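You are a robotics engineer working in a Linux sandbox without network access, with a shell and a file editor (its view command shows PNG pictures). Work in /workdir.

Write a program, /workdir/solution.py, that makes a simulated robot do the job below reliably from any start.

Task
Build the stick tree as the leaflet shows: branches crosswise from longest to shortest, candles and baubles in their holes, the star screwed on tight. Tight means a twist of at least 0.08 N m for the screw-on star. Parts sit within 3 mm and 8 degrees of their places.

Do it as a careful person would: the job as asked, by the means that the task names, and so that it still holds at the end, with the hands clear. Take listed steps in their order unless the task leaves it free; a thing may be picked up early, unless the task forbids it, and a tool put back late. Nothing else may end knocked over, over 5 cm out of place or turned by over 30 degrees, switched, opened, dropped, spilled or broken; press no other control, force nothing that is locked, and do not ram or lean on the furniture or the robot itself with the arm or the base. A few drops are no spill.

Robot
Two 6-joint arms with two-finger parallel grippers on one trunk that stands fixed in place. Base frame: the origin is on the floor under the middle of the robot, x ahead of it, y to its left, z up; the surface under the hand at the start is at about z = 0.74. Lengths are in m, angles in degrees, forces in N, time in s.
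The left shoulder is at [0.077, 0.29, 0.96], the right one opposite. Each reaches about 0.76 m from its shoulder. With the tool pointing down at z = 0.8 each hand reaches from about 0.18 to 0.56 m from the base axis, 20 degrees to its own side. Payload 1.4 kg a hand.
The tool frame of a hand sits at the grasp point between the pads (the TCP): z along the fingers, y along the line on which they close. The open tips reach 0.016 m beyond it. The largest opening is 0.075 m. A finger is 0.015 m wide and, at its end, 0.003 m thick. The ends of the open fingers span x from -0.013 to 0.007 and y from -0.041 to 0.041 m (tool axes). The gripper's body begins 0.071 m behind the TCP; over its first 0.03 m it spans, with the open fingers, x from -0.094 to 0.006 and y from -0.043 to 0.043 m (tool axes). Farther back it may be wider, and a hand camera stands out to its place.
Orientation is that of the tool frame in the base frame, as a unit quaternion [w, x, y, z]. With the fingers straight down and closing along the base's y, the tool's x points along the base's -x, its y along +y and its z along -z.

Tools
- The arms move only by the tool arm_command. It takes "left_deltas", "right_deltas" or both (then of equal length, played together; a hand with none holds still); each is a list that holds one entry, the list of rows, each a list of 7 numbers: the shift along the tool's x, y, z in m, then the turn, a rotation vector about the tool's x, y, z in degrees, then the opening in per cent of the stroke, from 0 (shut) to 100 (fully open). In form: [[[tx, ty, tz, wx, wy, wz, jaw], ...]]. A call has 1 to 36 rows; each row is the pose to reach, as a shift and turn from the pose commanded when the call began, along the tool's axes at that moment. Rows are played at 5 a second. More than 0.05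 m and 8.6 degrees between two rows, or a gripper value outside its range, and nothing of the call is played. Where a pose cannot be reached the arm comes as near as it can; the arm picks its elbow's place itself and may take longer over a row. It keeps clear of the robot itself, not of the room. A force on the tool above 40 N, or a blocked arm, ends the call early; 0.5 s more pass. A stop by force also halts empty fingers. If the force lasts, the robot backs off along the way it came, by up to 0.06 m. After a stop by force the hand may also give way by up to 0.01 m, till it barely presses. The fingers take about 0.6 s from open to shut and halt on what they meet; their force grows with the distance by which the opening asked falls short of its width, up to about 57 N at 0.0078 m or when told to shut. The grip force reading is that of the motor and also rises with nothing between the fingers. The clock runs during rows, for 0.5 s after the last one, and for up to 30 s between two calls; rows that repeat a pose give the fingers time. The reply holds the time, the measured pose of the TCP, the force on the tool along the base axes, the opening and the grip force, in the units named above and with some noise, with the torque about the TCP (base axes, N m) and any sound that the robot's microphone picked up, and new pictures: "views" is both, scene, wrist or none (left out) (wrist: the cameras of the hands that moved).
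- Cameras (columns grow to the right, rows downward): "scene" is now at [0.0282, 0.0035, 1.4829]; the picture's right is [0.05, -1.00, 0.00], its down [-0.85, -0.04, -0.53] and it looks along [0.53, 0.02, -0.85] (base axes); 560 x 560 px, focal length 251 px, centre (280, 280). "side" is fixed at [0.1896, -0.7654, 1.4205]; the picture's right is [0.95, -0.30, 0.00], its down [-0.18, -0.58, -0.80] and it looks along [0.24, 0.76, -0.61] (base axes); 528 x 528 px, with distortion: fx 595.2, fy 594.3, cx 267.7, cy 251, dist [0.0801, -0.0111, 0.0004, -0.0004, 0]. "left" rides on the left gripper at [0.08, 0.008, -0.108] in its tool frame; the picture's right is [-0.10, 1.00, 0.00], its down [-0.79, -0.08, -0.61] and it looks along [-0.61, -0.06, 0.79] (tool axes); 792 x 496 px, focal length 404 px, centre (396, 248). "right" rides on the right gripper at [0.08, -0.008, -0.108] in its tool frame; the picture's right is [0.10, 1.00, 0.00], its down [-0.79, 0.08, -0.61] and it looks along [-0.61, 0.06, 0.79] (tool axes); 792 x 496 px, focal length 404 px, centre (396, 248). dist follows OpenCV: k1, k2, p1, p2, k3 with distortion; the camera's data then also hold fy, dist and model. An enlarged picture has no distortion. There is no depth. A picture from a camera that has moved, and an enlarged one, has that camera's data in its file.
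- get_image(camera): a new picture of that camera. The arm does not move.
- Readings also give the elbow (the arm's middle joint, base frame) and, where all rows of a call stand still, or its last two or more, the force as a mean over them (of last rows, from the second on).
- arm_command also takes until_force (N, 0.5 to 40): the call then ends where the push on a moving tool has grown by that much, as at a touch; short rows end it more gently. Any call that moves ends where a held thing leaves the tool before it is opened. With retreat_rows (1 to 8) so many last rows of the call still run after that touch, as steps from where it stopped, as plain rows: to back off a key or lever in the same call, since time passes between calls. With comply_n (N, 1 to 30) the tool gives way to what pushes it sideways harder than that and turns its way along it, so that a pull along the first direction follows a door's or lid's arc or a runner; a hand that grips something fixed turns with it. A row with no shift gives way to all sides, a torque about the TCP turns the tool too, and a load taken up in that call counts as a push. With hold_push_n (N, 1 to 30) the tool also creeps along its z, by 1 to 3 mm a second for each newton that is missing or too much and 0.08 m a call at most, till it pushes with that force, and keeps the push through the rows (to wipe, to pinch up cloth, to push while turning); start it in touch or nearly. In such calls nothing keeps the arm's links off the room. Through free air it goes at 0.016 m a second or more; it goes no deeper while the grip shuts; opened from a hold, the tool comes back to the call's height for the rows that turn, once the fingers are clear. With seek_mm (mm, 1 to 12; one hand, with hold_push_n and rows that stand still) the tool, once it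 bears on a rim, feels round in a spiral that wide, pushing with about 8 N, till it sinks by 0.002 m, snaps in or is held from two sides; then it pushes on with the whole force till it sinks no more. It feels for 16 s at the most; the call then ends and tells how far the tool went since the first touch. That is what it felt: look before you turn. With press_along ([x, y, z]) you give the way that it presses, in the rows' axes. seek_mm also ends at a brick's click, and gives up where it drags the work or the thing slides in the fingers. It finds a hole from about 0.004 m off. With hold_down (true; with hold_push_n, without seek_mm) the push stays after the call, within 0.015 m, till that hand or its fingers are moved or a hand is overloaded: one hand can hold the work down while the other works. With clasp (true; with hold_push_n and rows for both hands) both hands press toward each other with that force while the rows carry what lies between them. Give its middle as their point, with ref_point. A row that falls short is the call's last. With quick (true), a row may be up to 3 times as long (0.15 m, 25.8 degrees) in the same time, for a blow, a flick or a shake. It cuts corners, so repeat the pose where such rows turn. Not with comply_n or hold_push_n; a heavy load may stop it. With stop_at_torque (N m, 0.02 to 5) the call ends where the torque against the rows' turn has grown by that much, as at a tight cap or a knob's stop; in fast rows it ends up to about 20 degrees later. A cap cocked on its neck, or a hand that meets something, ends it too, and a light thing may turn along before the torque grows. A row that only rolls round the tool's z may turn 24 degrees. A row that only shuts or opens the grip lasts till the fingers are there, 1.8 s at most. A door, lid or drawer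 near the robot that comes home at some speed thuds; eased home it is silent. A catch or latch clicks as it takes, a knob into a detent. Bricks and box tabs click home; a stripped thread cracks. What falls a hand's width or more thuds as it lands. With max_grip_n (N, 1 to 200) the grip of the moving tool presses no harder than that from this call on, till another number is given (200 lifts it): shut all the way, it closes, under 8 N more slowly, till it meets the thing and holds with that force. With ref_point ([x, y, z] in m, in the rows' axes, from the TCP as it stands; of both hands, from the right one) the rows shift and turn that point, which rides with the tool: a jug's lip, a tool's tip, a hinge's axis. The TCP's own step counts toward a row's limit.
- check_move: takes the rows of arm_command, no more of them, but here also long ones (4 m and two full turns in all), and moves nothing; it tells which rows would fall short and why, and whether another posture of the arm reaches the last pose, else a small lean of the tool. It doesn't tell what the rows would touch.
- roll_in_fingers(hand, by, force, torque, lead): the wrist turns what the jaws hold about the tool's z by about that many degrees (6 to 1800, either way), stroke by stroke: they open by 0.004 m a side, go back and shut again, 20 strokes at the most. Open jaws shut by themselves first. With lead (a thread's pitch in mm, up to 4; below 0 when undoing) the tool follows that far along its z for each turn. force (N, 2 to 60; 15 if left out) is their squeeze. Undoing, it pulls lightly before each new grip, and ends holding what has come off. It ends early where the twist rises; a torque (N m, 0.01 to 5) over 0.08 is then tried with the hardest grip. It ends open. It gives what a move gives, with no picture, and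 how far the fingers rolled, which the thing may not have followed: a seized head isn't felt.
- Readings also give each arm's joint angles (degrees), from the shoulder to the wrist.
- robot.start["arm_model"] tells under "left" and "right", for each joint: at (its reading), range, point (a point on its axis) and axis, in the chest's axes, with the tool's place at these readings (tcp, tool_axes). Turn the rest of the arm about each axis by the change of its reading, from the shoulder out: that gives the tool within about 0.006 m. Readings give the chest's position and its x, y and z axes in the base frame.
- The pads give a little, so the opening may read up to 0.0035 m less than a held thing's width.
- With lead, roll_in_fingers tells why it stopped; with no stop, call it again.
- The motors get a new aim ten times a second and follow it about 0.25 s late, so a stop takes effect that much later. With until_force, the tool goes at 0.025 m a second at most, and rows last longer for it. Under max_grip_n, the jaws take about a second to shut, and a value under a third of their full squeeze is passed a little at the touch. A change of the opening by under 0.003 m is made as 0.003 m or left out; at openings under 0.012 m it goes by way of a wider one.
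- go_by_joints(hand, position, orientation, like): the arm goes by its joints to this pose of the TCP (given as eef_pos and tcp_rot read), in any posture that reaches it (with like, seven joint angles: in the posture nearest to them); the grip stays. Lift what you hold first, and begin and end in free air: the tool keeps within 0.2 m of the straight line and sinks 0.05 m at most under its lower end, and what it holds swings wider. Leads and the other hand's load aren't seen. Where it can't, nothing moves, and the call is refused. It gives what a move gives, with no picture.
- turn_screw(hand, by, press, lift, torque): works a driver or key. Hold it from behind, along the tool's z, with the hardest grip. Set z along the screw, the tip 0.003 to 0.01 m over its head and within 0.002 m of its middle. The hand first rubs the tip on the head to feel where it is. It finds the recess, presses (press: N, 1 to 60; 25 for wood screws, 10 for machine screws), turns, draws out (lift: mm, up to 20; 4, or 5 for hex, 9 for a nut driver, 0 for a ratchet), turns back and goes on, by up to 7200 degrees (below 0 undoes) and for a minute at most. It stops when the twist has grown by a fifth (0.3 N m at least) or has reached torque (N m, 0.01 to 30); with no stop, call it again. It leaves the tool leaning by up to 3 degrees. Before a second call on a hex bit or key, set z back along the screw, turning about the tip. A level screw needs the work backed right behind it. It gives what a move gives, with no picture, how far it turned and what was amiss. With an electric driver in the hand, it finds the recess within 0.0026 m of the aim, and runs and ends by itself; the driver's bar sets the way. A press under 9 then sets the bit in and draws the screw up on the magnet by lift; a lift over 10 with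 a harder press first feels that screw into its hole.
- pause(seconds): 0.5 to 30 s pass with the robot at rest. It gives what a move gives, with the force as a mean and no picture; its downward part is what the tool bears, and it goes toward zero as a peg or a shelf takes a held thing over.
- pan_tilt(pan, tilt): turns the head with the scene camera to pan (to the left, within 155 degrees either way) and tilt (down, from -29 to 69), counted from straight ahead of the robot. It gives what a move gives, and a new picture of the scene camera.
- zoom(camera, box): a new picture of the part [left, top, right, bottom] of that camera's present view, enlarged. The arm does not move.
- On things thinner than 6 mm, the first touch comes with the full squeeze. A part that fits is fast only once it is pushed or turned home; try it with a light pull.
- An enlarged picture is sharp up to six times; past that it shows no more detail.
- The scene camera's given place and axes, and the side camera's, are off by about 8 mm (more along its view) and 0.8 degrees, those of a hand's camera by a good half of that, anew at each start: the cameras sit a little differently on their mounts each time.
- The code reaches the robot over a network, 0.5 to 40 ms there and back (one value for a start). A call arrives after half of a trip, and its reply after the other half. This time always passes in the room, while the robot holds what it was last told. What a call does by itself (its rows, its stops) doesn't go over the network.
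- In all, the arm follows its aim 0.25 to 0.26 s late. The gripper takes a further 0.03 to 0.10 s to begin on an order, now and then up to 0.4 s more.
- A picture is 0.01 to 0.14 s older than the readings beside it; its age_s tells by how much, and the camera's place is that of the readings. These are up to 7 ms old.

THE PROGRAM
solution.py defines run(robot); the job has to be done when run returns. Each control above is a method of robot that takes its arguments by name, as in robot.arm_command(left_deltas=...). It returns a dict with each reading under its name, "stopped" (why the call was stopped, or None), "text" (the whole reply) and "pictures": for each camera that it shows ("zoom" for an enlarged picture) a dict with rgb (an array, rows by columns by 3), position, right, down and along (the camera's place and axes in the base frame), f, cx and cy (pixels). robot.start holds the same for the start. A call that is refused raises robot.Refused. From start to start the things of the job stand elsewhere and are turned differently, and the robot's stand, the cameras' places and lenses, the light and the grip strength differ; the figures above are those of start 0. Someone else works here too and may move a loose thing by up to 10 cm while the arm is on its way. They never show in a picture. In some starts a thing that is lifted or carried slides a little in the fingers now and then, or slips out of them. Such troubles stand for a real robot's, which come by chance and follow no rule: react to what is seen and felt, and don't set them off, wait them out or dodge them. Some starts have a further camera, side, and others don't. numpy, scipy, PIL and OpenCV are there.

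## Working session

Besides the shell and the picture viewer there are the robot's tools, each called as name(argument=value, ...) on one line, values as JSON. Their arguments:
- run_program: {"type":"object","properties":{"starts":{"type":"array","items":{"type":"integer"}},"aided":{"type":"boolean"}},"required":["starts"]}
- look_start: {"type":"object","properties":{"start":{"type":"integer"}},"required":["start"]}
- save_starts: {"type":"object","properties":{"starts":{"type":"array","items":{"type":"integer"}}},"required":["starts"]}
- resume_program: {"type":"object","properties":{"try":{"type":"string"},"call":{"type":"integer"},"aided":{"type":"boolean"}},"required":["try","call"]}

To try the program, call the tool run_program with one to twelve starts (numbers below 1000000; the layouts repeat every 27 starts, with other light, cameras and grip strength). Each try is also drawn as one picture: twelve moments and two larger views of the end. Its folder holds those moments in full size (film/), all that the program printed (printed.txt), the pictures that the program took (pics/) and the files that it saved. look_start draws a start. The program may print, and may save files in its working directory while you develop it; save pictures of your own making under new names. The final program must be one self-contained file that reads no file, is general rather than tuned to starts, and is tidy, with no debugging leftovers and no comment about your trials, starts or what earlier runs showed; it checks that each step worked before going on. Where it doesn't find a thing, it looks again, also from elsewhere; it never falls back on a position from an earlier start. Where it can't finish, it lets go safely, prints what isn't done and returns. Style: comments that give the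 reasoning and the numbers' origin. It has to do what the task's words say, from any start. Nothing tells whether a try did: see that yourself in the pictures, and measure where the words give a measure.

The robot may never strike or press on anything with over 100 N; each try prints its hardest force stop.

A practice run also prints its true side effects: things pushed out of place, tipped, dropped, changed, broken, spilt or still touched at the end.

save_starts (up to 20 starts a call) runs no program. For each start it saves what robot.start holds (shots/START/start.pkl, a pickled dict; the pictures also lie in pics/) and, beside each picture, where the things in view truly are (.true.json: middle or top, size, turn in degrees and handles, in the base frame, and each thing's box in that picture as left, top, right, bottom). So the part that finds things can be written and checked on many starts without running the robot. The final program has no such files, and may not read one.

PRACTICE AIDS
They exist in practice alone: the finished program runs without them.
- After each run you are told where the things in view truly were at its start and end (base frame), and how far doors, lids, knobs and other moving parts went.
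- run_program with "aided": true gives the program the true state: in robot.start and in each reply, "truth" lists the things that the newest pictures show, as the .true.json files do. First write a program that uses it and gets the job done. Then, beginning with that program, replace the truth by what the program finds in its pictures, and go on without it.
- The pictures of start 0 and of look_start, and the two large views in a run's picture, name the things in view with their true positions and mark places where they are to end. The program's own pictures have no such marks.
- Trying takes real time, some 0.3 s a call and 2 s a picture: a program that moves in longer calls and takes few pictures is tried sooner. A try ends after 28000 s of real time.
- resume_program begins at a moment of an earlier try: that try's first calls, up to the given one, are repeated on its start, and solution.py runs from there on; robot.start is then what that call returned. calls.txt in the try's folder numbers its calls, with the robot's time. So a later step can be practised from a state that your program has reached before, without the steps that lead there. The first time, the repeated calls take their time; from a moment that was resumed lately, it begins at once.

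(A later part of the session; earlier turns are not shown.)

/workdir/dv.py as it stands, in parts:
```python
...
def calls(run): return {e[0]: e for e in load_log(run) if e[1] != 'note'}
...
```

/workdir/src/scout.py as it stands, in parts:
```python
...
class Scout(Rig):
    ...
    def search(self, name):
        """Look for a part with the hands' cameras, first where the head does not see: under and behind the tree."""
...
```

```bash
cd /workdir && cat src/rig.py
```

```text
# ---------------------------------------------------------------- moving and looking


# How far a held part may lie from where it was last seen, in the tool's axes: the pads keep it centred and aligned.
GRIPPED = ((0.0015, 0.0005, 0.0015), (1, 2, 1))
SLIDING = ((0.005, 0.0005, 0.005), (1.5, 5, 1.5))
ROLLING = ((0.005, 0.002, 0.005), 5)
ROUGH = 0.003  # an arm's model that is less sure than this needs a wide search in the picture


class Trouble(Exception):
    """A step did not go as it was planned."""


def in_axes(R, covariance):
    """A covariance of shift and turn, turned by R."""
    M = np.kron(np.eye(2), R)
    return M @ doubt_matrix(covariance) @ M.T


class Rig:
    """The robot, with what is known of its arms and of the table."""

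    def __init__(self, robot):
        self.robot = robot
        self.arms = {hand: Arm(hand, robot.start) for hand in HANDS}
        self.rng = np.random.default_rng(1)
        self.bench = self.head = self.head_lens = self.views = None

    def other(self, arm):
        return self.arms[OTHER[arm.hand]]

    def note(self, reply, moved=None, path=()):
        for arm in self.arms.values():
            if arm.hand + "_eef_pos" in reply:
                arm.moved(list(path) if arm is moved else [], read_angles(reply, arm.hand))
                arm.opening = max(0.0, reply[arm.hand + "_gripper_width"])
        return reply

    def anchor(self, arm, aim):
        """Rows count from the commanded pose, which only this call sets outright."""
        T = forward(arm.hand, np.clip(aim, JOINT_LOW + 0.01, JOINT_HIGH - 0.01))
        x, y, z, w = Rotation.from_matrix(T[:3, :3]).as_quat().tolist()
        self.note(self.robot.go_by_joints(hand=arm.hand, position=T[:3, 3].tolist(), orientation=[w, x, y, z]))
        arm.aim, arm.adrift = inverse(arm.hand, T), False

    def play(self, arm, aims, jaw=None, **options):
        """Command these motor angles, a row each."""
        arm.jaw = arm.jaw if jaw is None else min(jaw, FULL_OPENING)
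        rows, last = [], arm.aim
        for aim in aims:
            if (spare := arm.spare(aim)) < 0:  # a command leads the arm, and may come too close to the body
                aim = aim - spare * np.linalg.pinv(jacobian(arm.hand, aim), 0.01)[:, 0]
            aim = np.clip(aim, JOINT_LOW + 0.003, JOINT_HIGH - 0.003)
            far, turn = gap(forward(arm.hand, last), forward(arm.hand, aim))
            n = 1 + int(max(far / 0.047, turn / 8.0))  # under the limits for a row
            rows += [last + (aim - last) * (i + 1) / n for i in range(n)]
            last = aim
        for chunk in (rows[i:i + 36] for i in range(0, len(rows), 36)):
            back, deltas, path = inv(forward(arm.hand, arm.aim)), [], [arm.read]
            down, up = (arm.lead(going, chunk[-1]) for going in (-1, 1))
            for aim in chunk:
                D = back @ forward(arm.hand, aim)
                deltas.append([*D[:3, 3].tolist(), *np.degrees(rotvec(D[:3, :3])).tolist(), 100 * arm.jaw / FULL_OPENING])
                path.append(np.clip(path[-1], aim - up, aim - down))
            reply = self.robot.arm_command(**{arm.hand + "_deltas": [deltas]}, **options)
            # Over a long way the rows tell best how a joint came to rest; over a short one the readings do.
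            path = np.where(np.ptp(path, axis=0) > 0.02, np.array(path) - path[-1] + read_angles(reply, arm.hand), arm.read)
            self.note(reply, arm, path)
            arm.body_margin += 0.003 * ("robot's body" in reply["text"])
            arm.aim = chunk[-1]
            self.check(reply)
        return reply

    def check(self, reply):
        """A call that ends early leaves both arms commanded to about where they are."""
        cut_short = reply["stopped"] or "out of reach" in reply["text"]
        for arm in self.arms.values() if cut_short else ():
            arm.aim, arm.adrift = arm.read.copy(), True
        for arm in self.arms.values():
            if arm.held and arm.opening < 0.003:  # no part is thinner than its stem, 6 mm
                name, arm.held = arm.held.name, None
                raise Trouble(f"the {name} slipped out of the fingers")
        if cut_short:
            raise Trouble(reply["stopped"] or "an arm fell short")

    def glide(self, arm, path, free=True, push=0.0, **options):
        """Follow true joint angles, a row each, with the command leading each joint by its lag. The wrist is slow
        and needs two more rows at the end. A move that is `free` of all touch shows how large the lags are.
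        The tool bears down with `push` newtons."""
        start, *path = map(arm.motors, [arm.q] + path)
        turning, going, aims, steps = start, np.zeros(6), [], np.diff([start] + path, axis=0)
        for q, step in zip(path, steps):
            way = np.sign(q - turning) * (abs(q - turning) > 0.002)
            going = np.where(way != 0, way, going)
            turning = np.where((q - turning) * going > 0, q, turning)
            aims.append(q - arm.model[LASH] * np.where(going != 0, going, arm.lash) + arm.lead(going, q, step)
                        - push * jacobian(arm.hand, q)[2] / STIFFNESS)
        reply = self.play(arm, aims + 2 * aims[-1:], **options)
        if free:
            # A joint that had hardly any way to go at the end may not have moved at all.
            run_up = ((path[-1] - np.array([start] + path)[-5:]) * going).max(0)
            going = going * (run_up > 1.5 * np.sqrt(np.diag(arm.scatter(arm.read))))
            arm.lash = np.where(going != 0, going, arm.lash)
            arm.learn_lag(going, abs(arm.read - start).max(), steps[-1])
        return reply

    def obstacles(self, arm, but=()):
        return Solids(self.bench.things(but) + self.bench.room, self.other(arm).beads())

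    def travel(self, arm, goal, jaw=None):
        """Go through free air to true joint angles, the slower the closer things are."""
        solids = Solids(self.bench.things() + self.bench.room + [self.bench.carpet], self.other(arm).beads())
        carried = arm.carried(None if jaw is None else max(jaw, arm.opening))
        way = None
        for margin, tries in () if goal is None else ((0.022, 120), (0.01, 300), (0.004, 600)):
            way = way or find_way(arm, carried, goal, solids, margin + arm.unsure, tries, self.rng)
        if way is None:
            raise Trouble(f"no free way for the {arm.hand} arm")
        path, step = [], 0.008
        for a, b in zip(way, way[1:]):
            s = 0.0
            while s < 1:
                beads = arm.beads(a + s * (b - a), carried)
                rate = max(100 * np.linalg.norm(arm.beads(a + (s + 0.01) * (b - a), carried) - beads, axis=1).max(), 1e-6)
                step = min(0.045, step + 0.015, 0.006 + 0.6 * max(solids.gap(beads), 0), 0.01 + 0.5 * (1 - s) * rate)
                s = min(1.0, s + step / rate)
                path.append(a + s * (b - a))
        self.glide(arm, path, jaw=jaw)
        DEV.say('travel', arm.hand, len(path), 'rows, miss', (difference(arm.tool(), arm.tool(goal))[:3] * 1000).round(1), np.degrees(arm.q - goal).round(2), arm.held and arm.held.name)

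    def line(self, arm, T, step=0.01, **options):
        """Take the tool straight to a pose."""
        start = arm.tool()
        far, turn = gap(start, T)
        n = 1 + int(max(far, turn / 400) / step)
        path = [arm.solve_near(blend(start, T, (i + 1) / n)) for i in range(n)]
        if min(arm.room(q) for q in path) < -5:
            raise Trouble(f"a straight way is out of the {arm.hand} arm's reach")
        return self.glide(arm, path, **options)

    def run_up(self, arm, q, away=UP):
        """A small step back from joint angles q, toward `away`, from which every joint has a way to go.

        Each command lands with a scatter that the joints share. It cancels at the tool only if all of them
        move; with one of them stuck, the others put the tool some millimetres off."""
        J = jacobian(arm.hand, q)
        steps = np.random.default_rng(0).normal(size=(3000, 6)) * (1, 1, 1, 2, 2, 2) + (*away, 0, 0, 0)
        backs = steps @ np.linalg.pinv(J, 0.01).T
        backs *= (2.2 * np.sqrt(np.diag(arm.scatter(q))) / abs(backs)).max(1, keepdims=True)
        steps = backs @ J.T
        along = np.maximum(steps[:, :3] @ away, 0.001)
        aside = np.linalg.norm(steps[:, :3] - along[:, None] * away, axis=1)
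        return backs[np.argmin(aside + 0.25 * along + 0.05 * np.linalg.norm(steps[:, 3:], axis=1))]

    def settle(self, arm, T, point=(0, 0, 0), within=(0.001, 0.001, 0.001), tries=6, away=UP):
        """Bring a point of the tool to where it is at pose T, by the readings, in as many short run-ups as
        it takes. Returns what is still missing."""
        q = arm.solve_near(T, point)
        if arm.room(q) < -5:
            raise Trouble(f"a pose is out of the {arm.hand} arm's reach")
        back = q + self.run_up(arm, q, away)
        for attempt in range(tries + 1):
            miss = apply(T, point) - apply(arm.tool(), point)
            DEV.say('   settle', (miss * 1000).round(1), 'back', (difference(arm.tool(back), T)[:3] * 1000).round(1) if not attempt else '')
            blocked = attempt > 0 and miss @ away < -0.008
            if attempt == tries or blocked or (abs(miss) < within).all() and gap(arm.tool(q), arm.tool())[1] < 1.2:
                return miss
            self.glide(arm, [back, back, q])

    def set_jaw(self, arm, *openings, **options):
        """Take the jaws through these openings, a row each."""
        rows = [[0, 0, 0, 0, 0, 0, 100 * min(1.0, max(0.0, opening / FULL_OPENING))] for opening in openings]
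        arm.jaw = rows[-1][6] / 100 * FULL_OPENING
        self.check(self.note(self.robot.arm_command(**{arm.hand + "_deltas": [rows]}, **options)))

    def covers(self, cameras=None):
        """What hides things: the robot and the leaflet. An arm goes along with its camera, if that is among `cameras`."""
        covers = self.bench.room[1:]
        for arm in self.arms.values():
            beads, camera = arm.beads(carried=arm.carried(held=False)), (cameras or {}).get(arm.hand)
            covers.append(Cover(moved_beads(camera.T @ inv(arm.tool() @ arm.mount), beads) if camera else beads, 0.002, camera))
        return covers

    def hand_picture(self, arm):
        picture = self.robot.get_image(camera=arm.hand)["pictures"][arm.hand]
        arm.moved([], nearest_angles(arm.hand, told_pose(picture) @ inv(arm.told_mount), arm.read))
        return picture

    def head_view(self, points, size=None):
        """An enlarged picture from the head that holds the points, stitched from several if need be."""
        f, centre, width = self.head_lens
        local = apply(inv(self.head.T), points)
        uv = centre + f * local[:, :2] / local[:, 2:]
        size = size or int(np.clip(np.ptp(uv, axis=0).max(), width / 6 + 1, width))
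        edges = []
        for low, high in zip(np.clip(uv.min(0), 0, width), np.clip(uv.max(0), 0, width)):
            n = max(1, int(np.ceil((high - low - 12) / (size - 10))))
            starts = np.linspace(low, high - size, n) if n > 1 else np.array([(low + high - size) / 2])
            edges.append(np.clip(starts, 0, width - size).astype(int).tolist())
        pictures = [self.robot.zoom(camera="scene", box=[x, y, x + size, y + size])["pictures"]["zoom"]
                    for x, y in itertools.product(*edges)]
        return View(stitched(pictures), self.head)

    def find_held(self, arm, views, others):
        """A part may have slid between the pads, and pivoted about the line on which they close; a ball may also
        have swung sideways. Another pose than the known one has to explain some edge points more."""
        tool, views, ball = arm.tool(), [view.fixed() for view in views], arm.held.name == "bauble"
        about = apply(arm.grip, BALL_CENTRE * UP) if ball else 0.008 * UP

        def tried(grip, doubt, search, cost):
            guess = Thing(arm.held.shape, tool @ grip, in_axes(tool[:3, :3], doubt))
            traces = fit([(view, guess) for view in views], others, search, (3, 2, 1.2), 5)
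            return sum(t.weight.sum() for t in traces) * (agreement(traces) - 0.3) - cost, agreement(traces), guess.T

        def promise(turn):
            guess = Thing(arm.held.shape, tool @ turned(arm.grip, turn, about))
            traces = [Trace(view, guess, others, 3 + view.pixels(0.006, guess.p), 5) for view in views]
            return sum(t.weight.sum() * (t.best_shift(2)[1] - 0.2) for t in traces if t.n) - 3 * np.linalg.norm(turn)

        found = [tried(arm.grip, GRIPPED, 0, 0)]
        if found[0][1] < 0.82:
            turns = np.radians(list(itertools.product((0, 11, -11, 22, -22) if ball else (0,), (0, 7, -7, 15, -15, 25, -25, 40, -40), (0,))))
            found += [tried(turned(arm.grip, turn, about), ROLLING if ball else SLIDING, 0.008, 2 + 5 * np.linalg.norm(turn))
                      for turn in sorted(turns, key=promise)[-4:]]
        best = max(found, key=lambda f: f[0])
        DEV.say('   held', arm.held.name, np.round([f[:2] for f in found], 2).tolist(), (difference(inv(tool) @ best[2], arm.grip) * 1000).round(1))
        return best[2]

    def find_camera(self, arm, picture):
        """Fit an arm's model to a picture while it is still rough, from several starts within its doubt."""
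        found = []
        for attempt in range(8):
            camera = arm.camera()
            camera.T = displaced(camera.T, self.rng.multivariate_normal(np.zeros(6), camera.doubt) * (attempt > 0))
            view, things = View(picture, camera), [t.copy(t.doubt) for t in self.bench.things()]
            traces = fit([(view, t) for t in things if view.shows(t)], self.covers({arm.hand: camera}), None, (5, 4, 2, 1.2))
            found.append((agreement(traces), camera))
            if found[-1][0] > 0.85:
                break
        score, camera = max(found, key=lambda f: f[0])
        DEV.say('   camera', arm.hand, np.round([f[0] for f in found], 2), 'unsure %.1f' % (1000 * arm.unsure))
        if score > 0.7:
            arm.learn(camera)

    def look(self, arms, head_at=None):
        """Fit all that the hands' cameras show, and the head's around `head_at`: the arms' models, the parts and
        what is held are brought up to date. Returns whether the pictures agreed well enough for that."""
        pictures = [self.hand_picture(arm) for arm in arms]
        for arm, picture in zip(arms, pictures):
            if arm.unsure > ROUGH:
                self.find_camera(arm, picture)
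        cameras = {hand: arm.camera() for hand, arm in self.arms.items()}
        views = [View(picture, cameras[arm.hand]) for arm, picture in zip(arms, pictures)]
        if head_at is not None:
            views.append(self.head_view(head_at + 0.1 * np.array([(0, -1, 0.3), (0, 1, -1)])))
        self.views, holders = views, [arm for arm in self.arms.values() if arm.held]
        covers = self.covers(cameras)
        for arm in holders:
            arm.held.T = self.find_held(arm, views, self.bench.things() + covers)
            arm.held.carrier, arm.held.doubt = cameras[arm.hand], in_axes(arm.tool()[:3, :3], GRIPPED)
        things = self.bench.things() + [arm.held for arm in holders]
        before = [t.T for t in things]
        pairs = [(view, t) for view in views for t in things if view.shows(t)]
        traces = fit(pairs, things + covers, None, (3, 1.8, 1.2))
        lost = [arm for arm, view in zip(arms, views)
                if agreement([t for t in traces if t.view is view]) < (0.7 if arm.unsure > ROUGH else 0.5)]
        for arm in lost:
            arm.doubt = arm.doubt + 0.01 * MODEL_DOUBT * (arm.unsure < 2 * ROUGH)
        trusted = not lost
        for thing, T in zip(things, before):
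            own = [t for t in traces if t.thing is thing]
            thing.seen, thing.score = sum(t.n for t in own), agreement(own)
            if thing.carrier is None and thing.doubt is not None:
                if surprise(thing, T) > 25:
                    thing.score = 0.0
                if trusted and showed(thing):
                    thing.doubt = thing.covariance + doubt_matrix(FLAT_DRIFT if thing is self.bench.foot else DRIFT)
                    self.bench.keep_up(thing)
                else:
                    thing.T = T
        for arm in holders:
            if arm.held.score > 0.4:
                arm.grip = arm.mount @ inv(cameras[arm.hand].T) @ arm.held.T
            arm.held.carrier = None
        for arm in arms if trusted else ():
            if hasattr(cameras[arm.hand], "covariance"):
                arm.learn(cameras[arm.hand])
        for view, thing in pairs if trusted else ():
            if thing.found_from is not None and (undecided(thing) or thing.score < 0.8) and gap(view.camera.T, thing.T)[0] < 0.4:
                self.bench.weigh_postures(view.fixed(), thing, covers + [arm.held for arm in holders])
        DEV.look(self, views, traces)
        return trusted
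```

```bash
cd /workdir && for s in 28 32 37 44 47; do echo "== $s"; grep -E "stroke|   step" runs/029_start$s/dev.txt | sed -n '1p' | cut -c1-140; grep -E "stroke|   step" runs/029_start$s/dev.txt | tail -12 | cut -c1-140; done
```

```text
== 28
[690] stroke 1 height 6.24 score 0.76 foot 0.91 80 [-0.1  0.7] yaw 0.4 top [-0.8  0.3] tq [0.0]
[889] stroke 24 height -0.13 score 0.85 foot 0.98 88 [-0.5  1.9] yaw 0.0 top [ 0.6 -0.9] tq [0.03]
[893]    step 78 tq 0.03 yaw -0.0 op 0.0544
[895]    step 68 tq 0.08 yaw -0.0 op 0.0544
[897]    step 58 tq 0.06 yaw -0.0 op 0.0544
[899]    step 48 tq 0.06 yaw -0.1 op 0.0544
[901]    step 38 tq 0.12 yaw -0.1 op 0.0544
[903]    step 28 tq 0.12 yaw -0.1 op 0.0544
[905]    step 18 tq 0.19 yaw -0.1 op 0.0544
[907]    step 15 tq 0.2 yaw -0.1 op 0.0544
[909]    step 12 tq 0.22 yaw -0.1 op 0.0544
[911]    step 9 tq 0.33 yaw -1.3 op 0.0544
[913]    step 6 tq 0.36 yaw -3.0 op 0.0544
== 32
[702] stroke 1 height 5.54 score 0.83 foot 0.99 61 [0.2 0.7] yaw -0.2 top [-1.5 -0.1] tq [0.0]
[884]    step 51 tq 0.03 yaw -0.3 op 0.0119
[886]    step 41 tq 0.05 yaw -0.3 op 0.0119
[888]    step 31 tq 0.08 yaw -0.3 op 0.0119
[890]    step 21 tq 0.07 yaw -0.1 op 0.0119
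[892]    step 11 tq 0.12 yaw -0.2 op 0.0119
[894]    step 1 tq 0.16 yaw 0.7 op 0.0119
[896]    step 0 tq 0.14 yaw 0.5 op 0.0119
[901] stroke 24 height -0.36 score 0.98 foot 0.99 67 [0.2 1. ] yaw -0.0 top [-0.2 -0.3] tq [0.14]
[905]    step 79 tq 0.18 yaw -0.5 op 0.0545
[907]    step 76 tq 0.3 yaw -0.5 op 0.0545
[909]    step 73 tq 0.37 yaw -1.7 op 0.0545
[911]    step 70 tq 0.41 yaw -4.1 op 0.0545
== 37
[742] stroke 1 height 5.31 score 0.84 foot 0.96 72 [-1.2  0.3] yaw -0.4 top [-0.9 -0.2] tq [0.0]
[930]    step 32 tq 0.1 yaw -0.4 op 0.0117
[932]    step 22 tq 0.1 yaw -0.4 op 0.0117
[934]    step 12 tq 0.11 yaw -0.4 op 0.0117
[936]    step 2 tq 0.17 yaw -0.4 op 0.0117
[938]    step 0 tq 0.17 yaw -0.5 op 0.0117
[943] stroke 24 height -0.16 score 0.98 foot 0.97 73 [-1.5  2.4] yaw -0.4 top [ 0.5 -1.4] tq [0.17]
[947]    step 85 tq 0.18 yaw -0.6 op 0.0546
[949]    step 82 tq 0.16 yaw -0.5 op 0.0546
[951]    step 79 tq 0.19 yaw -0.6 op 0.0546
[953]    step 76 tq 0.26 yaw -0.7 op 0.0546
[955]    step 73 tq 0.35 yaw -1.6 op 0.0546
[957]    step 70 tq 0.39 yaw -4.2 op 0.0546
== 44
[767] stroke 1 height 5.50 score 0.86 foot 0.99 61 [-0.1  1. ] yaw 1.6 top [-2.2 -0.9] tq [0.0]
[974]    step 34 tq 0.07 yaw 1.1 op 0.0118
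[976]    step 24 tq 0.08 yaw 1.6 op 0.0118
[978]    step 14 tq 0.13 yaw 2.9 op 0.0118
[980]    step 4 tq 0.16 yaw 3.3 op 0.0118
[982]    step 1 tq 0.17 yaw 3.2 op 0.0118
[984]    step 0 tq 0.14 yaw 3.2 op 0.0118
[989] stroke 24 height -0.38 score 0.97 foot 0.99 65 [ 0.8 -0.1] yaw 2.3 top [0.3 0.4] tq [0.14]
[993]    step 78 tq 0.21 yaw 1.4 op 0.0547
[995]    step 75 tq 0.19 yaw 1.4 op 0.0547
[997]    step 72 tq 0.24 yaw 1.3 op 0.0547
[999]    step 69 tq 0.34 yaw 0.5 op 0.0547
[1001]    step 66 tq 0.38 yaw -2.3 op 0.0547
== 47
[972] stroke 1 height 5.87 score 0.86 foot 0.89 123 [0.6 0.4] yaw -0.2 top [0.7 0.4] tq [0.0]
[1166]    step 29 tq 0.11 yaw -0.7 op 0.0542
[1168]    step 19 tq 0.18 yaw -0.8 op 0.0542
[1170]    step 16 tq 0.18 yaw -0.8 op 0.0542
[1172]    step 13 tq 0.19 yaw -0.8 op 0.0542
[1174]    step 10 tq 0.21 yaw -0.7 op 0.0542
[1176]    step 7 tq 0.18 yaw -0.9 op 0.0542
[1178]    step 4 tq 0.27 yaw -1.0 op 0.0542
[1180]    step 1 tq 0.38 yaw -0.9 op 0.0542
[1182]    step 0 tq 0.37 yaw -1.8 op 0.0542
[1187] stroke 25 height -0.35 score 0.95 foot 0.93 123 [-1.8  2. ] yaw -2.6 top [ 1.5 -1.4] tq [0.37]
[1191]    step 89 tq 0.37 yaw -3.8 op 0.0119
[1193]    step 86 tq 0.41 yaw -5.6 op 0.0123
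```

```bash
cd /workdir && cat t72.py; cat t86.py | head -30; cat src/devlog.py; cat src/xa.py
```

```text
from dv import *
C=calls(sys.argv[1])
for n in range(int(sys.argv[2]),int(sys.argv[3])+1):
    r=C[n][3]; T=r.get('truth')
    if T:
        T=T if isinstance(T,list) else T.get('things',T)
        if isinstance(T,dict): T=[t for v in T.values() for t in (v['things'] if isinstance(v,dict) else v)]
        b={round(t['size'][0]*1000):t for t in T if 'branch' in t['name']}
        print(n,C[n][2].get('camera'),[(k,np.round(np.array(b[k]['centre'])*1000).astype(int).tolist(),b[k]['yaw'],b[k]['tilt']) for k in (225,75) if k in b])
    elif C[n][1]=='arm_command':
        h='left' if 'left_deltas' in C[n][2] else 'right'; print(n,h,r[h+'_ft_force'],r[h+'_joint angles'],r['text'][-0:0])
from rp import *
import time
def tl(r):
    T=r.get('truth') or []
    if isinstance(T,dict): T=T.get('things') or [t for v in T.values() for t in (v['things'] if isinstance(v,dict) else v)]
    return T
if __name__=='__main__':
  for run in sys.argv[1:]:
    L=load_log(run); n=max(e[0] for e in L if e[1]=='zoom' and e[0]<25); job=state(run,'awake'); v=View(zooms(L,n),job.head.copy()); b=job.bench; b.loose=[]
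    b.look_over(v,KIT,b.room[1:]); print(run,[(round(t.score,2),t.p[:2].round(2).tolist(),round(float(t.T[2,2]),1),round(float(t.p[2]),3)) for t in b.loose if t.name=='bauble'], b.missing(KIT),'%.2f'%min(t.score for t in b.loose if t.name!='bauble'))
    b.find_parts(v,KIT+['rod','candle','bauble','star'],b.room[1:],0.4); print('     extra',[(t.name,round(t.score,2),t.p.round(3).tolist()) for t in b.loose[18:]])
import pickle as _pk, time as _tm
class _Log:
    """Development only: keeps every call and reply."""
    def __init__(s, robot):
        s._r = robot; s.start = robot.start; s.Refused = robot.Refused; s.n = 0; s.t0 = _tm.time(); s.most = 150 * 60
        s.part = 0; s.f = open('log00.pkl', 'wb'); s._w('start', {}, robot.start)
    def _w(s, name, kw, r, wall=0):
        r = dict(r); P = {}
        for c, p in (r.get('pictures') or {}).items():
            p = dict(p); p['jpg'] = cv2.imencode('.jpg', p.pop('rgb'), [cv2.IMWRITE_JPEG_QUALITY, 95, cv2.IMWRITE_JPEG_SAMPLING_FACTOR, cv2.IMWRITE_JPEG_SAMPLING_FACTOR_444])[1].tobytes(); P[c] = p
        r['pictures'] = P; r['wall'] = wall; r['cpu'] = _tm.process_time()
        _pk.dump((s.n, name, kw, r), s.f); s.f.flush()
        if s.f.tell() > 30e6: s.f.close(); s.part += 1; s.f = open('log%02d.pkl' % s.part, 'wb')
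    def note(s, tag, **kw):
        _pk.dump((s.n, 'note', dict(kw, tag=tag), {}), s.f); s.f.flush()
    def __getattr__(s, name):
        fn = getattr(s._r, name)
        def call(**kw):
            if _tm.time() - s.t0 > s.most: raise TimeoutError('dev limit')
            t = _tm.time(); r = fn(**kw); s.n += 1; s._w(name, kw, r, _tm.time() - t); return r
        return call
np.set_printoptions(precision=4, suppress=True, linewidth=170)
class _Dev:
    log = None; k = 0; out = None
    def say(s, *a):
        if s.out is None: s.out = open('dev.txt', 'w')
        print('[%d]' % (s.log.n if s.log else 0), *a, file=s.out, flush=True)
    def look(s, rig, views, traces):
        rec = []
        for v in views:
            pts = []
            for t in traces:
                if t.view is v and t.n:
                    uv = v.project(apply(t.thing.T, t.local))[0]; pts.append(np.column_stack([uv, (t.trust > 0.2) & (abs(t.misfit()[0]) < 1.5)]).astype(np.float32))
            rec.append((v.camera.name, np.vstack(pts) if pts else np.zeros((0, 3)), v.camera.T.copy()))
        things = {id(t.thing): t.thing for t in traces if t.n}
        if s.log: s.log.note('look', views=rec, things=[(t.name, t.T.copy(), t.seen, t.score) for t in things.values()])
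    def save(s, job, tag):
        def th(t): return None if t is None else (t.name, t.T, t.doubt, {k: v for k, v in t.__dict__.items() if k not in ('shape', 'carrier')})
        A = {h: {k: (th(v) if k == 'held' else v) for k, v in a.__dict__.items()} for h, a in job.arms.items()}
        st = dict(arms=A, frame=job.bench.frame, card=job.bench.room[2].T, foot=th(job.bench.foot), loose=[th(t) for t in job.bench.loose], built=[th(t) for t in job.bench.built], head=th(job.head), lens=job.head_lens, extra=dict(tight=job.tight), seats=[None if x.thing is None else job.bench.built.index(x.thing) for x in job.seats])
        _pk.dump(st, open('state_%s_%d.pkl' % (tag, s.log.n + s.base), 'wb')); s.say('saved', tag, s.log.n + s.base)
    base = 0
    def load(s, cls, robot, path):
        st = _pk.load(open(path, 'rb')); job = cls.__new__(cls); job.robot = robot; job.rng = np.random.default_rng(2); s.base = int(path.split('_')[-1][:-4])
        def th(x):
            if x is None: return None
            t = Thing(SHAPES.get(x[0]), x[1]); t.__dict__.update(x[3]); t.votes = t.votes if isinstance(t.votes, dict) else {}; return t
        job.arms = {}
        for h, d in st['arms'].items():
            a = Arm.__new__(Arm); a.__dict__.update(d); a.held = th(d['held']); job.arms[h] = a
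            if len(a.model) == 30:
                m = MODEL_MEAN * 0; m[:18] = a.model[:18]; m[FRAME] = a.model[18:24]; m[MOUNT] = a.model[24:]; a.model = m; a.doubt = MODEL_DOUBT * 0.003; a.adopt()
        job.bench = Bench(st['frame']); job.bench.room.append(leaflet_card(st.get('card', st['frame'] @ pose(None, (0.2, 0.2, -0.009))))); job.bench.foot = th(st['foot']); job.bench.loose = [th(t) for t in st['loose']]; job.bench.built = [th(t) for t in st['built']]
        job.bench.room[1].T = blend(*(a.base for a in job.arms.values()), 0.5)
        job.head = th(st['head']); job.head_lens = st['lens']; job.seats = leaflet(); job.safe = {}; job.tight = st["extra"].get("tight", False)
        for x, i in zip(job.seats, st.get('seats', range(len(job.bench.built)))): x.thing = None if i is None else job.bench.built[i]
        return job
DEV = _Dev()
def run(robot):
    robot = DEV.log = _Log(robot)
    job = Job(robot)
    try:
        try:
            job.wake()
            DEV.save(job, 'awake')
            job.build()
            print('DONE')
        except (Trouble, robot.Refused) as trouble:
            print('FAILED', trouble, len(job.bench.built))
        job.leave()
    except Exception:
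        import traceback
        DEV.say(traceback.format_exc()); print('CRASH', traceback.format_exc()[-90:], len(job.bench.built))
    DEV.save(job, 'end')
```

```bash
cd /workdir && export OMP_NUM_THREADS=1 && cat dv.py | head -40 && cat > t100.py <<'E'
from dv import *
import re
def tl(r):
    T=r.get('truth') or []
    if isinstance(T,dict): T=T.get('things') or [t for v in T.values() for t in (v['things'] if isinstance(v,dict) else v)]
    return T
w=lambda a,m=90:(a+m/2)%m-m/2
for run in sys.argv[1:]:
    C=calls(run); txt=open('runs/%s/dev.txt'%run).read()
    st=[(int(m[1]),float(m[2])) for m in re.finditer(r'\[(\d+)\] stroke.*yaw (\S+)',txt)]
    if not st: continue
    sp=[(int(m[1]),float(m[2])) for m in re.finditer(r'\[(\d+)\]    step.*yaw (\S+)',txt)]
    marks=[st[0][0],st[3][0],st[12][0],st[-2][0],sp[-1][0],max(C)]
    state={}; print(run,'foot',st[0][1],st[-2][1],sp[-1][1], {re.search(r'sound.*',C[n][3]['text'])[0][:60] for n in C if 'sound' in C[n][3].get('text','') and n>st[0][0]})
    for n in sorted(C):
        for t in tl(C[n][3]):
            if 'branch' in t['name']: state[round(t['size'][0]*1000)]=w(t['yaw'])
            if 'rod' in t['name'] or 'trunk' in t['name']: state[999]=w(t['yaw'])
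        if n in (marks if len(sys.argv)<4 else [marks[0],marks[-1]]): print('  ',n,[round(state[k]) for k in sorted(state)[::-1]])
E
python t100.py 029_start28 029_start47; python t100.py 029_start{29,32,37,38,44,46,51,52}
```

```text
"""dev helpers"""
import pickle, glob, json, os, sys
def load_src(*names, g=None):
    for n in names: exec(compile(open('/workdir/src/%s.py' % n).read(), n + '.py', 'exec'), g)
import numpy as np, cv2
np.set_printoptions(precision=4, suppress=True, linewidth=170)
class Pic(dict):
    def __missing__(s, k):
        if k == 'rgb':
            return cv2.imdecode(np.frombuffer(s['jpg'], np.uint8), 1)
        raise KeyError(k)
def load_log(run):
    d = run if os.path.isdir(run) else sorted(glob.glob('/workdir/runs/%s*' % run))[0]
    out = []
    for name in sorted(glob.glob(d + '/log*.pkl')):
        f = open(name, 'rb')
        while True:
            try: e = pickle.load(f)
            except Exception: break
            if e[3].get('pictures'): e[3]['pictures'] = {c: Pic(p) for c, p in e[3]['pictures'].items()}
            out.append(e)
    return out
def calls(run): return {e[0]: e for e in load_log(run) if e[1] != 'note'}
def draw(view, traces=(), scale=1, label=None):
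    im = cv2.resize(view.rgb, None, fx=scale, fy=scale, interpolation=cv2.INTER_CUBIC).copy()
    for t in traces:
        if t.view is not view or not t.n: continue
        miss = t.misfit()[0]; uv = view.project(t.local @ t.thing.T[:3, :3].T + t.thing.T[:3, 3])[0]
        for p, m, w in zip(uv, miss, t.trust):
            c = (0, 255, 255) if (w > 0.2 and abs(m) < 1.5) else (255, 0, 255)
            cv2.circle(im, tuple(int(v) for v in np.rint(((p + 0.5) * scale - 0.5) * 16)), 18, c, -1, cv2.LINE_AA, 4)
    if label: cv2.putText(im, str(label), (4, 16), 0, 0.55, (255, 255, 0), 2)
    return im
def sheet(ims, out='/workdir/tmp/a.png', cols=2, scale=1.0):
    ims = [cv2.resize(i, None, fx=scale, fy=scale, interpolation=cv2.INTER_AREA) if scale != 1 else i for i in ims]
    h = max(i.shape[0] for i in ims); w = max(i.shape[1] for i in ims); rows = -(-len(ims) // cols)
    M = np.zeros((h * rows, w * cols, 3), np.uint8)
    for k, i in enumerate(ims): M[k // cols * h:k // cols * h + i.shape[0], k % cols * w:k % cols * w + i.shape[1]] = i
    cv2.imwrite(out, M[..., ::-1])
029_start28 foot 0.4 0.0 -3.0 set()
   690 [-2, -1, 0, 0, 0, -1, -1, -1, -2]
   708 [-2, -1, -1, -1, -1, -2, -2, -2, -2]
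   762 [-1, -1, -1, -1, -2, -2, -2, -2, -2]
   862 [-3, -2, -3, -3, -3, -3, -4, -4, -4]
   913 [-12, -7, -8, -9, -9, -9, -9, -10, -10]
   935 [-7, -8, -9, -9, -9, -10, -10, -10, -10]
029_start47 foot -0.2 -0.8 -5.6 set()
   972 [-2, 0, -2, -2, -2, -3, -3, -3, -3]
   990 [-3, -1, -2, -2, -2, -2, -2, -2, -3]
   1044 [-2, -1, -2, -2, -2, -2, -2, -2, -3]
   1152 [-4, -2, -3, -3, -3, -3, -3, -3, -4]
   1193 [-14, -10, -11, -12, -12, -12, -13, -13, -12]
   1244 [-11, -12, -13, -13, -13, -14, -14, -14, -14]
029_start29 foot 0.9 0.8 -1.0 set()
   811 [-2, -1, -1, -1, -1, 1, -1, -1, -1]
   1068 [-7, -8, -9, -9, -9, -10, -10, -10, -10]
029_start32 foot -0.2 0.4 -4.1 set()
   702 [-2, 0, -1, -1, -1, 0, -2, -1, -1]
   933 [-9, -10, -11, -11, -12, -12, -12, -12, -12]
029_start37 foot -0.4 -0.3 -4.2 set()
   742 [-3, 0, -3, -2, -2, -2, -1, -2, -3]
   977 [-9, -10, -11, -11, -12, -12, -12, -12, -13]
029_start38 foot -0.5 -0.9 -2.6 set()
   603 [-3, -2, -2, -2, -2, -2, -3, -3, -3]
   834 [-6, -6, -7, -7, -8, -8, -8, -8, -9]
029_start44 foot 1.6 2.4 -2.3 set()
   767 [-1, 0, 0, 0, -1, -2, -2, -2, -2]
   1025 [-9, -10, -10, -11, -11, -12, -12, -12, -12]
029_start46 foot 1.1 1.0 -1.4 set()
   900 [-2, -1, -1, -3, -2, -2, -1, -3, -3]
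   1152 [-7, -7, -8, -9, -9, -9, -10, -10, -10]
029_start51 foot -0.0 -0.0 -2.4 set()
   903 [-2, -1, -1, -1, -1, -1, -1, -2, -2]
   1164 [-7, -7, -8, -8, -9, -9, -9, -9, -9]
029_start52 foot 0.2 -0.2 -1.8 set()
   846 [-2, -1, -1, -1, -2, -1, -2, -2, -2]
   1092 [-5, -6, -7, -7, -8, -8, -8, -8, -8]
```

```bash
cd /workdir && cat dl.sh; sh dl.sh 029_start29 510 700 "settle|travel|saved" 190 | head -70
```

```text
awk -F'[][]' -v a=$2 -v b=$3 '$2>=a && $2<=b' runs/$1/dev.txt | grep -v -E "survey|saved${4:+|$4}" | cut -c1-${5:-130}
[510] left candle 0.93 80 [ -0.2  -0.5   0.4  -6.5 -10.1  13.2] foot [ 0.  -1.   0.  -0.   0.  -0.2]
[510] fetch bauble 14 left cost 7.6 play 0.008 0.008 hold [10.  0. 30.] [-0.5   0.   -0.87]
[513] pick bauble score 1.00 seen 19 moved 0.0033 0.6 up 0.21
[515] pick bauble score 0.95 seen 21 moved 0.0002 1.1 up 0.21
[517] at grip [ 0.1  0.6 -0.9] opening 0.0348 asked 0.035
[518] gripped 0.0173 0.019
[520]    held bauble [[15.25, 0.99]] [-0.6 -0.1  0.5 -1.6  2.6 -0.9]
[520] lifted 1.00 18 grip off [-0.  -0.1  1.4 -2.4  2.5 -1.4]
[525]    held bauble [[22.9, 0.79], [26.36, 0.98], [25.61, 0.97], [26.33, 0.95], [25.77, 0.98]] [   2.1    7.    -4.1 -359.7    3.3  -18.7]
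[525] carried bauble score 0.97 slid 0.0055 20.6 cost 1.5 play 0.008 hands 2
[525] TROUBLE the bauble sits badly in the fingers
[535]    held bauble [[29.6, 0.92]] [ 0.  -0.1 -0.2 -0.5  9.3 -1.2]
[540]    held bauble [[24.82, 0.74], [25.72, 0.83], [27.03, 0.85], [25.48, 0.83], [25.06, 0.8]] [  1.2  -6.4   2.5 352.   57.  -37.4]
[540] carried bauble score 0.82 slid 0.0040 20.3 cost 5.5 play 0.008 hands 2
[546]    held bauble [[32.26, 0.95]] [ 0.6  0.  -0.6  0.7 -0.5  0. ]
[546] carried bauble score 0.94 slid 0.0009 0.8 cost 1.9 play 0.008 hands 2
[550]    held bauble [[32.11, 0.96]] [-0.5 -0.  -0.   1.1 -5.1  0.3]
[550] line up bauble score 0.92 36 on 0.89 56 [ 0.1 -1.4  0.6] [-0.7 -0.  -0.1] model [-0.   0.1 -0. ]
[556]    held bauble [[32.47, 0.96]] [-0.1 -0.  -0.1  1.2 -2.7  0.3]
[556] line up bauble score 0.98 36 on 0.78 58 [-0.  -0.4 -0.7] [ 0.1  0.2 -0.2] model [-0.   0.1  0. ]
[559]    held bauble [[29.07, 0.98]] [ 0.  -0.   0.2  0.4 10.6  0.1]
[559] tip [ 0.3 -0.   7.9] scores 0.97 0.78 carrier [ 2. -9.] 91.1
[564] left bauble 1.00 31 [  0.3  -0.2  -0.   -2.2  -1.  -26.5] foot [-0.1 -0.4 -0.  -0.   0.   6.9]
[564] fetch bauble 13 left cost 5.7 play 0.008 0.008 hold [-5.  0. 33.] [ 0.42  0.   -0.91]
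[567] pick bauble score 0.95 seen 21 moved 0.0027 0.9 up 1.00
[569] pick bauble score 0.99 seen 24 moved 0.0059 16.6 up 0.96
[574] at grip [ 1.   0.2 -0.3] opening 0.0348 asked 0.035
[575] gripped 0.0167 0.019
[577]    held bauble [[13.2, 0.81], [11.79, 0.95], [8.88, 0.73], [9.76, 0.76], [9.19, 0.71]] [ 0.8 -0.1  1.6 -5.  -9.3  1.6]
[577] lifted 0.83 18 grip off [-0.1 -0.1  1.8 -5.9 -9.2  1.6]
[581]    held bauble [[18.13, 0.66], [23.25, 0.85], [17.94, 0.78], [23.7, 0.86], [26.53, 0.88]] [  -2.5   -1.6   -1.3   89.9 -205.9  -26.6]
[581] carried bauble score 0.90 slid 0.0054 13.5 cost 2.2 play 0.004 hands 2
[581] TROUBLE the bauble sits badly in the fingers
[590]    held bauble [[29.4, 0.87]] [ 0.9  0.2 -0.1  4.  18.8 -1.4]
[597]    held bauble [[26.7, 0.95]] [ 0.1 -0.  -0.1  0.9  0.6  0.2]
[597] carried bauble score 1.00 slid 0.0004 0.4 cost 1.9 play 0.004 hands 2
[600]    held bauble [[22.68, 0.87]] [-0.1  0.1  0.   4.4 -4.5  0.6]
[600] line up bauble score 0.96 28 on 0.68 207 [ 0.4  0.  -1. ] [-0.4  0.3 -0.2] model [-0.  0. -0.]
[603]    held bauble [[18.5, 0.83]] [-0.2  0.   0.2  0.  -5.4  0.5]
[603] tip [-1.4 -0.3  7.7] scores 0.92 0.69 carrier [0. 0.] 0.8
[607] put down bauble score 0.94 off 0.0071 0.1 rack
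[607] fetch bauble 13 right cost 6.6 play 0.008 0.004 hold [-6. -0. 32.] [ 0.54  0.   -0.84]
[611] pick bauble score 0.95 seen 24 moved 0.0003 2.6 up 1.00
[613] pick bauble score 0.95 seen 27 moved 0.0006 0.5 up 1.00
[615] at grip [ 0.4  0.7 -0.8] opening 0.0348 asked 0.035
[616] gripped 0.017 0.019
[618]    held bauble [[19.73, 0.96]] [-0.4  0.4  1.3  2.2 -1.6 -1. ]
[618] lifted 0.97 22 grip off [-1.3  0.5  3.2  1.4 -0.3 -0.7]
[618] TROUBLE the bauble sits badly in the fingers
[626]    held bauble [[34.83, 0.91]] [  1.2   0.2  -2.4 -10.4 -20.3   0.1]
[631]    held bauble [[30.18, 0.87]] [ 0.  -0.   0.3 -6.4  4.6  2.5]
[631] carried bauble score 0.83 slid 0.0005 0.7 cost 2.7 play 0.008 hands 2
[634]    held bauble [[18.73, 0.92]] [ -0.5  -0.1   0.5  -2.8 -27.1  -2.9]
[634] line up bauble score 0.94 20 on 0.91 98 [-1.1  0.2  1. ] [0.2 1.5 0.6] model [ 0.  0. -0.]
[639]    held bauble [[18.0, 0.9]] [-0.1  0.2 -0.1  6.8 -1.6 -2.3]
[639] line up bauble score 0.90 21 on 0.93 101 [-0.5 -0.3 -0.7] [ 0.7  0.3 -0.4] model [ 0.   0.  -0.1]
[642]    held bauble [[8.2, 0.73], [5.82, 0.85], [5.02, 0.75], [5.58, 0.81], [7.04, 0.78]] [-0.  -0.  -0.3 -1.  -0.9  0.2]
[642] tip [-0.4  0.1  7.7] scores 0.68 0.94 carrier [1. 4.] 2.4
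[647] left bauble 0.93 16 [-0.   0.2 -0.2  0.4 -2.8 -0. ] foot [-0.2 -0.7  0.1 -0.1  0.   3.6]
[647] fetch bauble 14 right cost 2.7 play 0.008 0.008 hold [-8.  0. 29.] [ 0.64  0.   -0.77]
[650] pick bauble score 1.00 seen 15 moved 0.0048 0.7 up 1.00
[652] pick bauble score 0.94 seen 16 moved 0.0002 0.1 up 1.00
[654] pick bauble score 1.00 seen 15 moved 0.0068 15.2 up 0.97
[658] at grip [-1.   0.1  0.3] opening 0.034 asked 0.035
[659] gripped 0.0167 0.019
[661]    held bauble [[6.09, 0.49], [18.19, 0.96], [17.16, 0.93], [15.87, 0.91], [20.12, 0.95]] [  4.4  -4.   -5.6 241.  116.7 -40.9]
[661] lifted 0.90 28 grip off [  4.8  -4.   -6.7 242.6 116.3 -42.3]
[661] TROUBLE the bauble sits badly in the fingers
[669]    held bauble [[24.98, 0.68], [33.04, 0.87], [32.62, 0.86], [34.49, 0.89], [35.09, 0.89]] [ 1.7 -0.4 -2.7 21.4 23.7 -5.1]
[674]    held bauble [[32.85, 0.89]] [  0.4  -0.3  -0.6  -1.8 -23.8   0.6]
```

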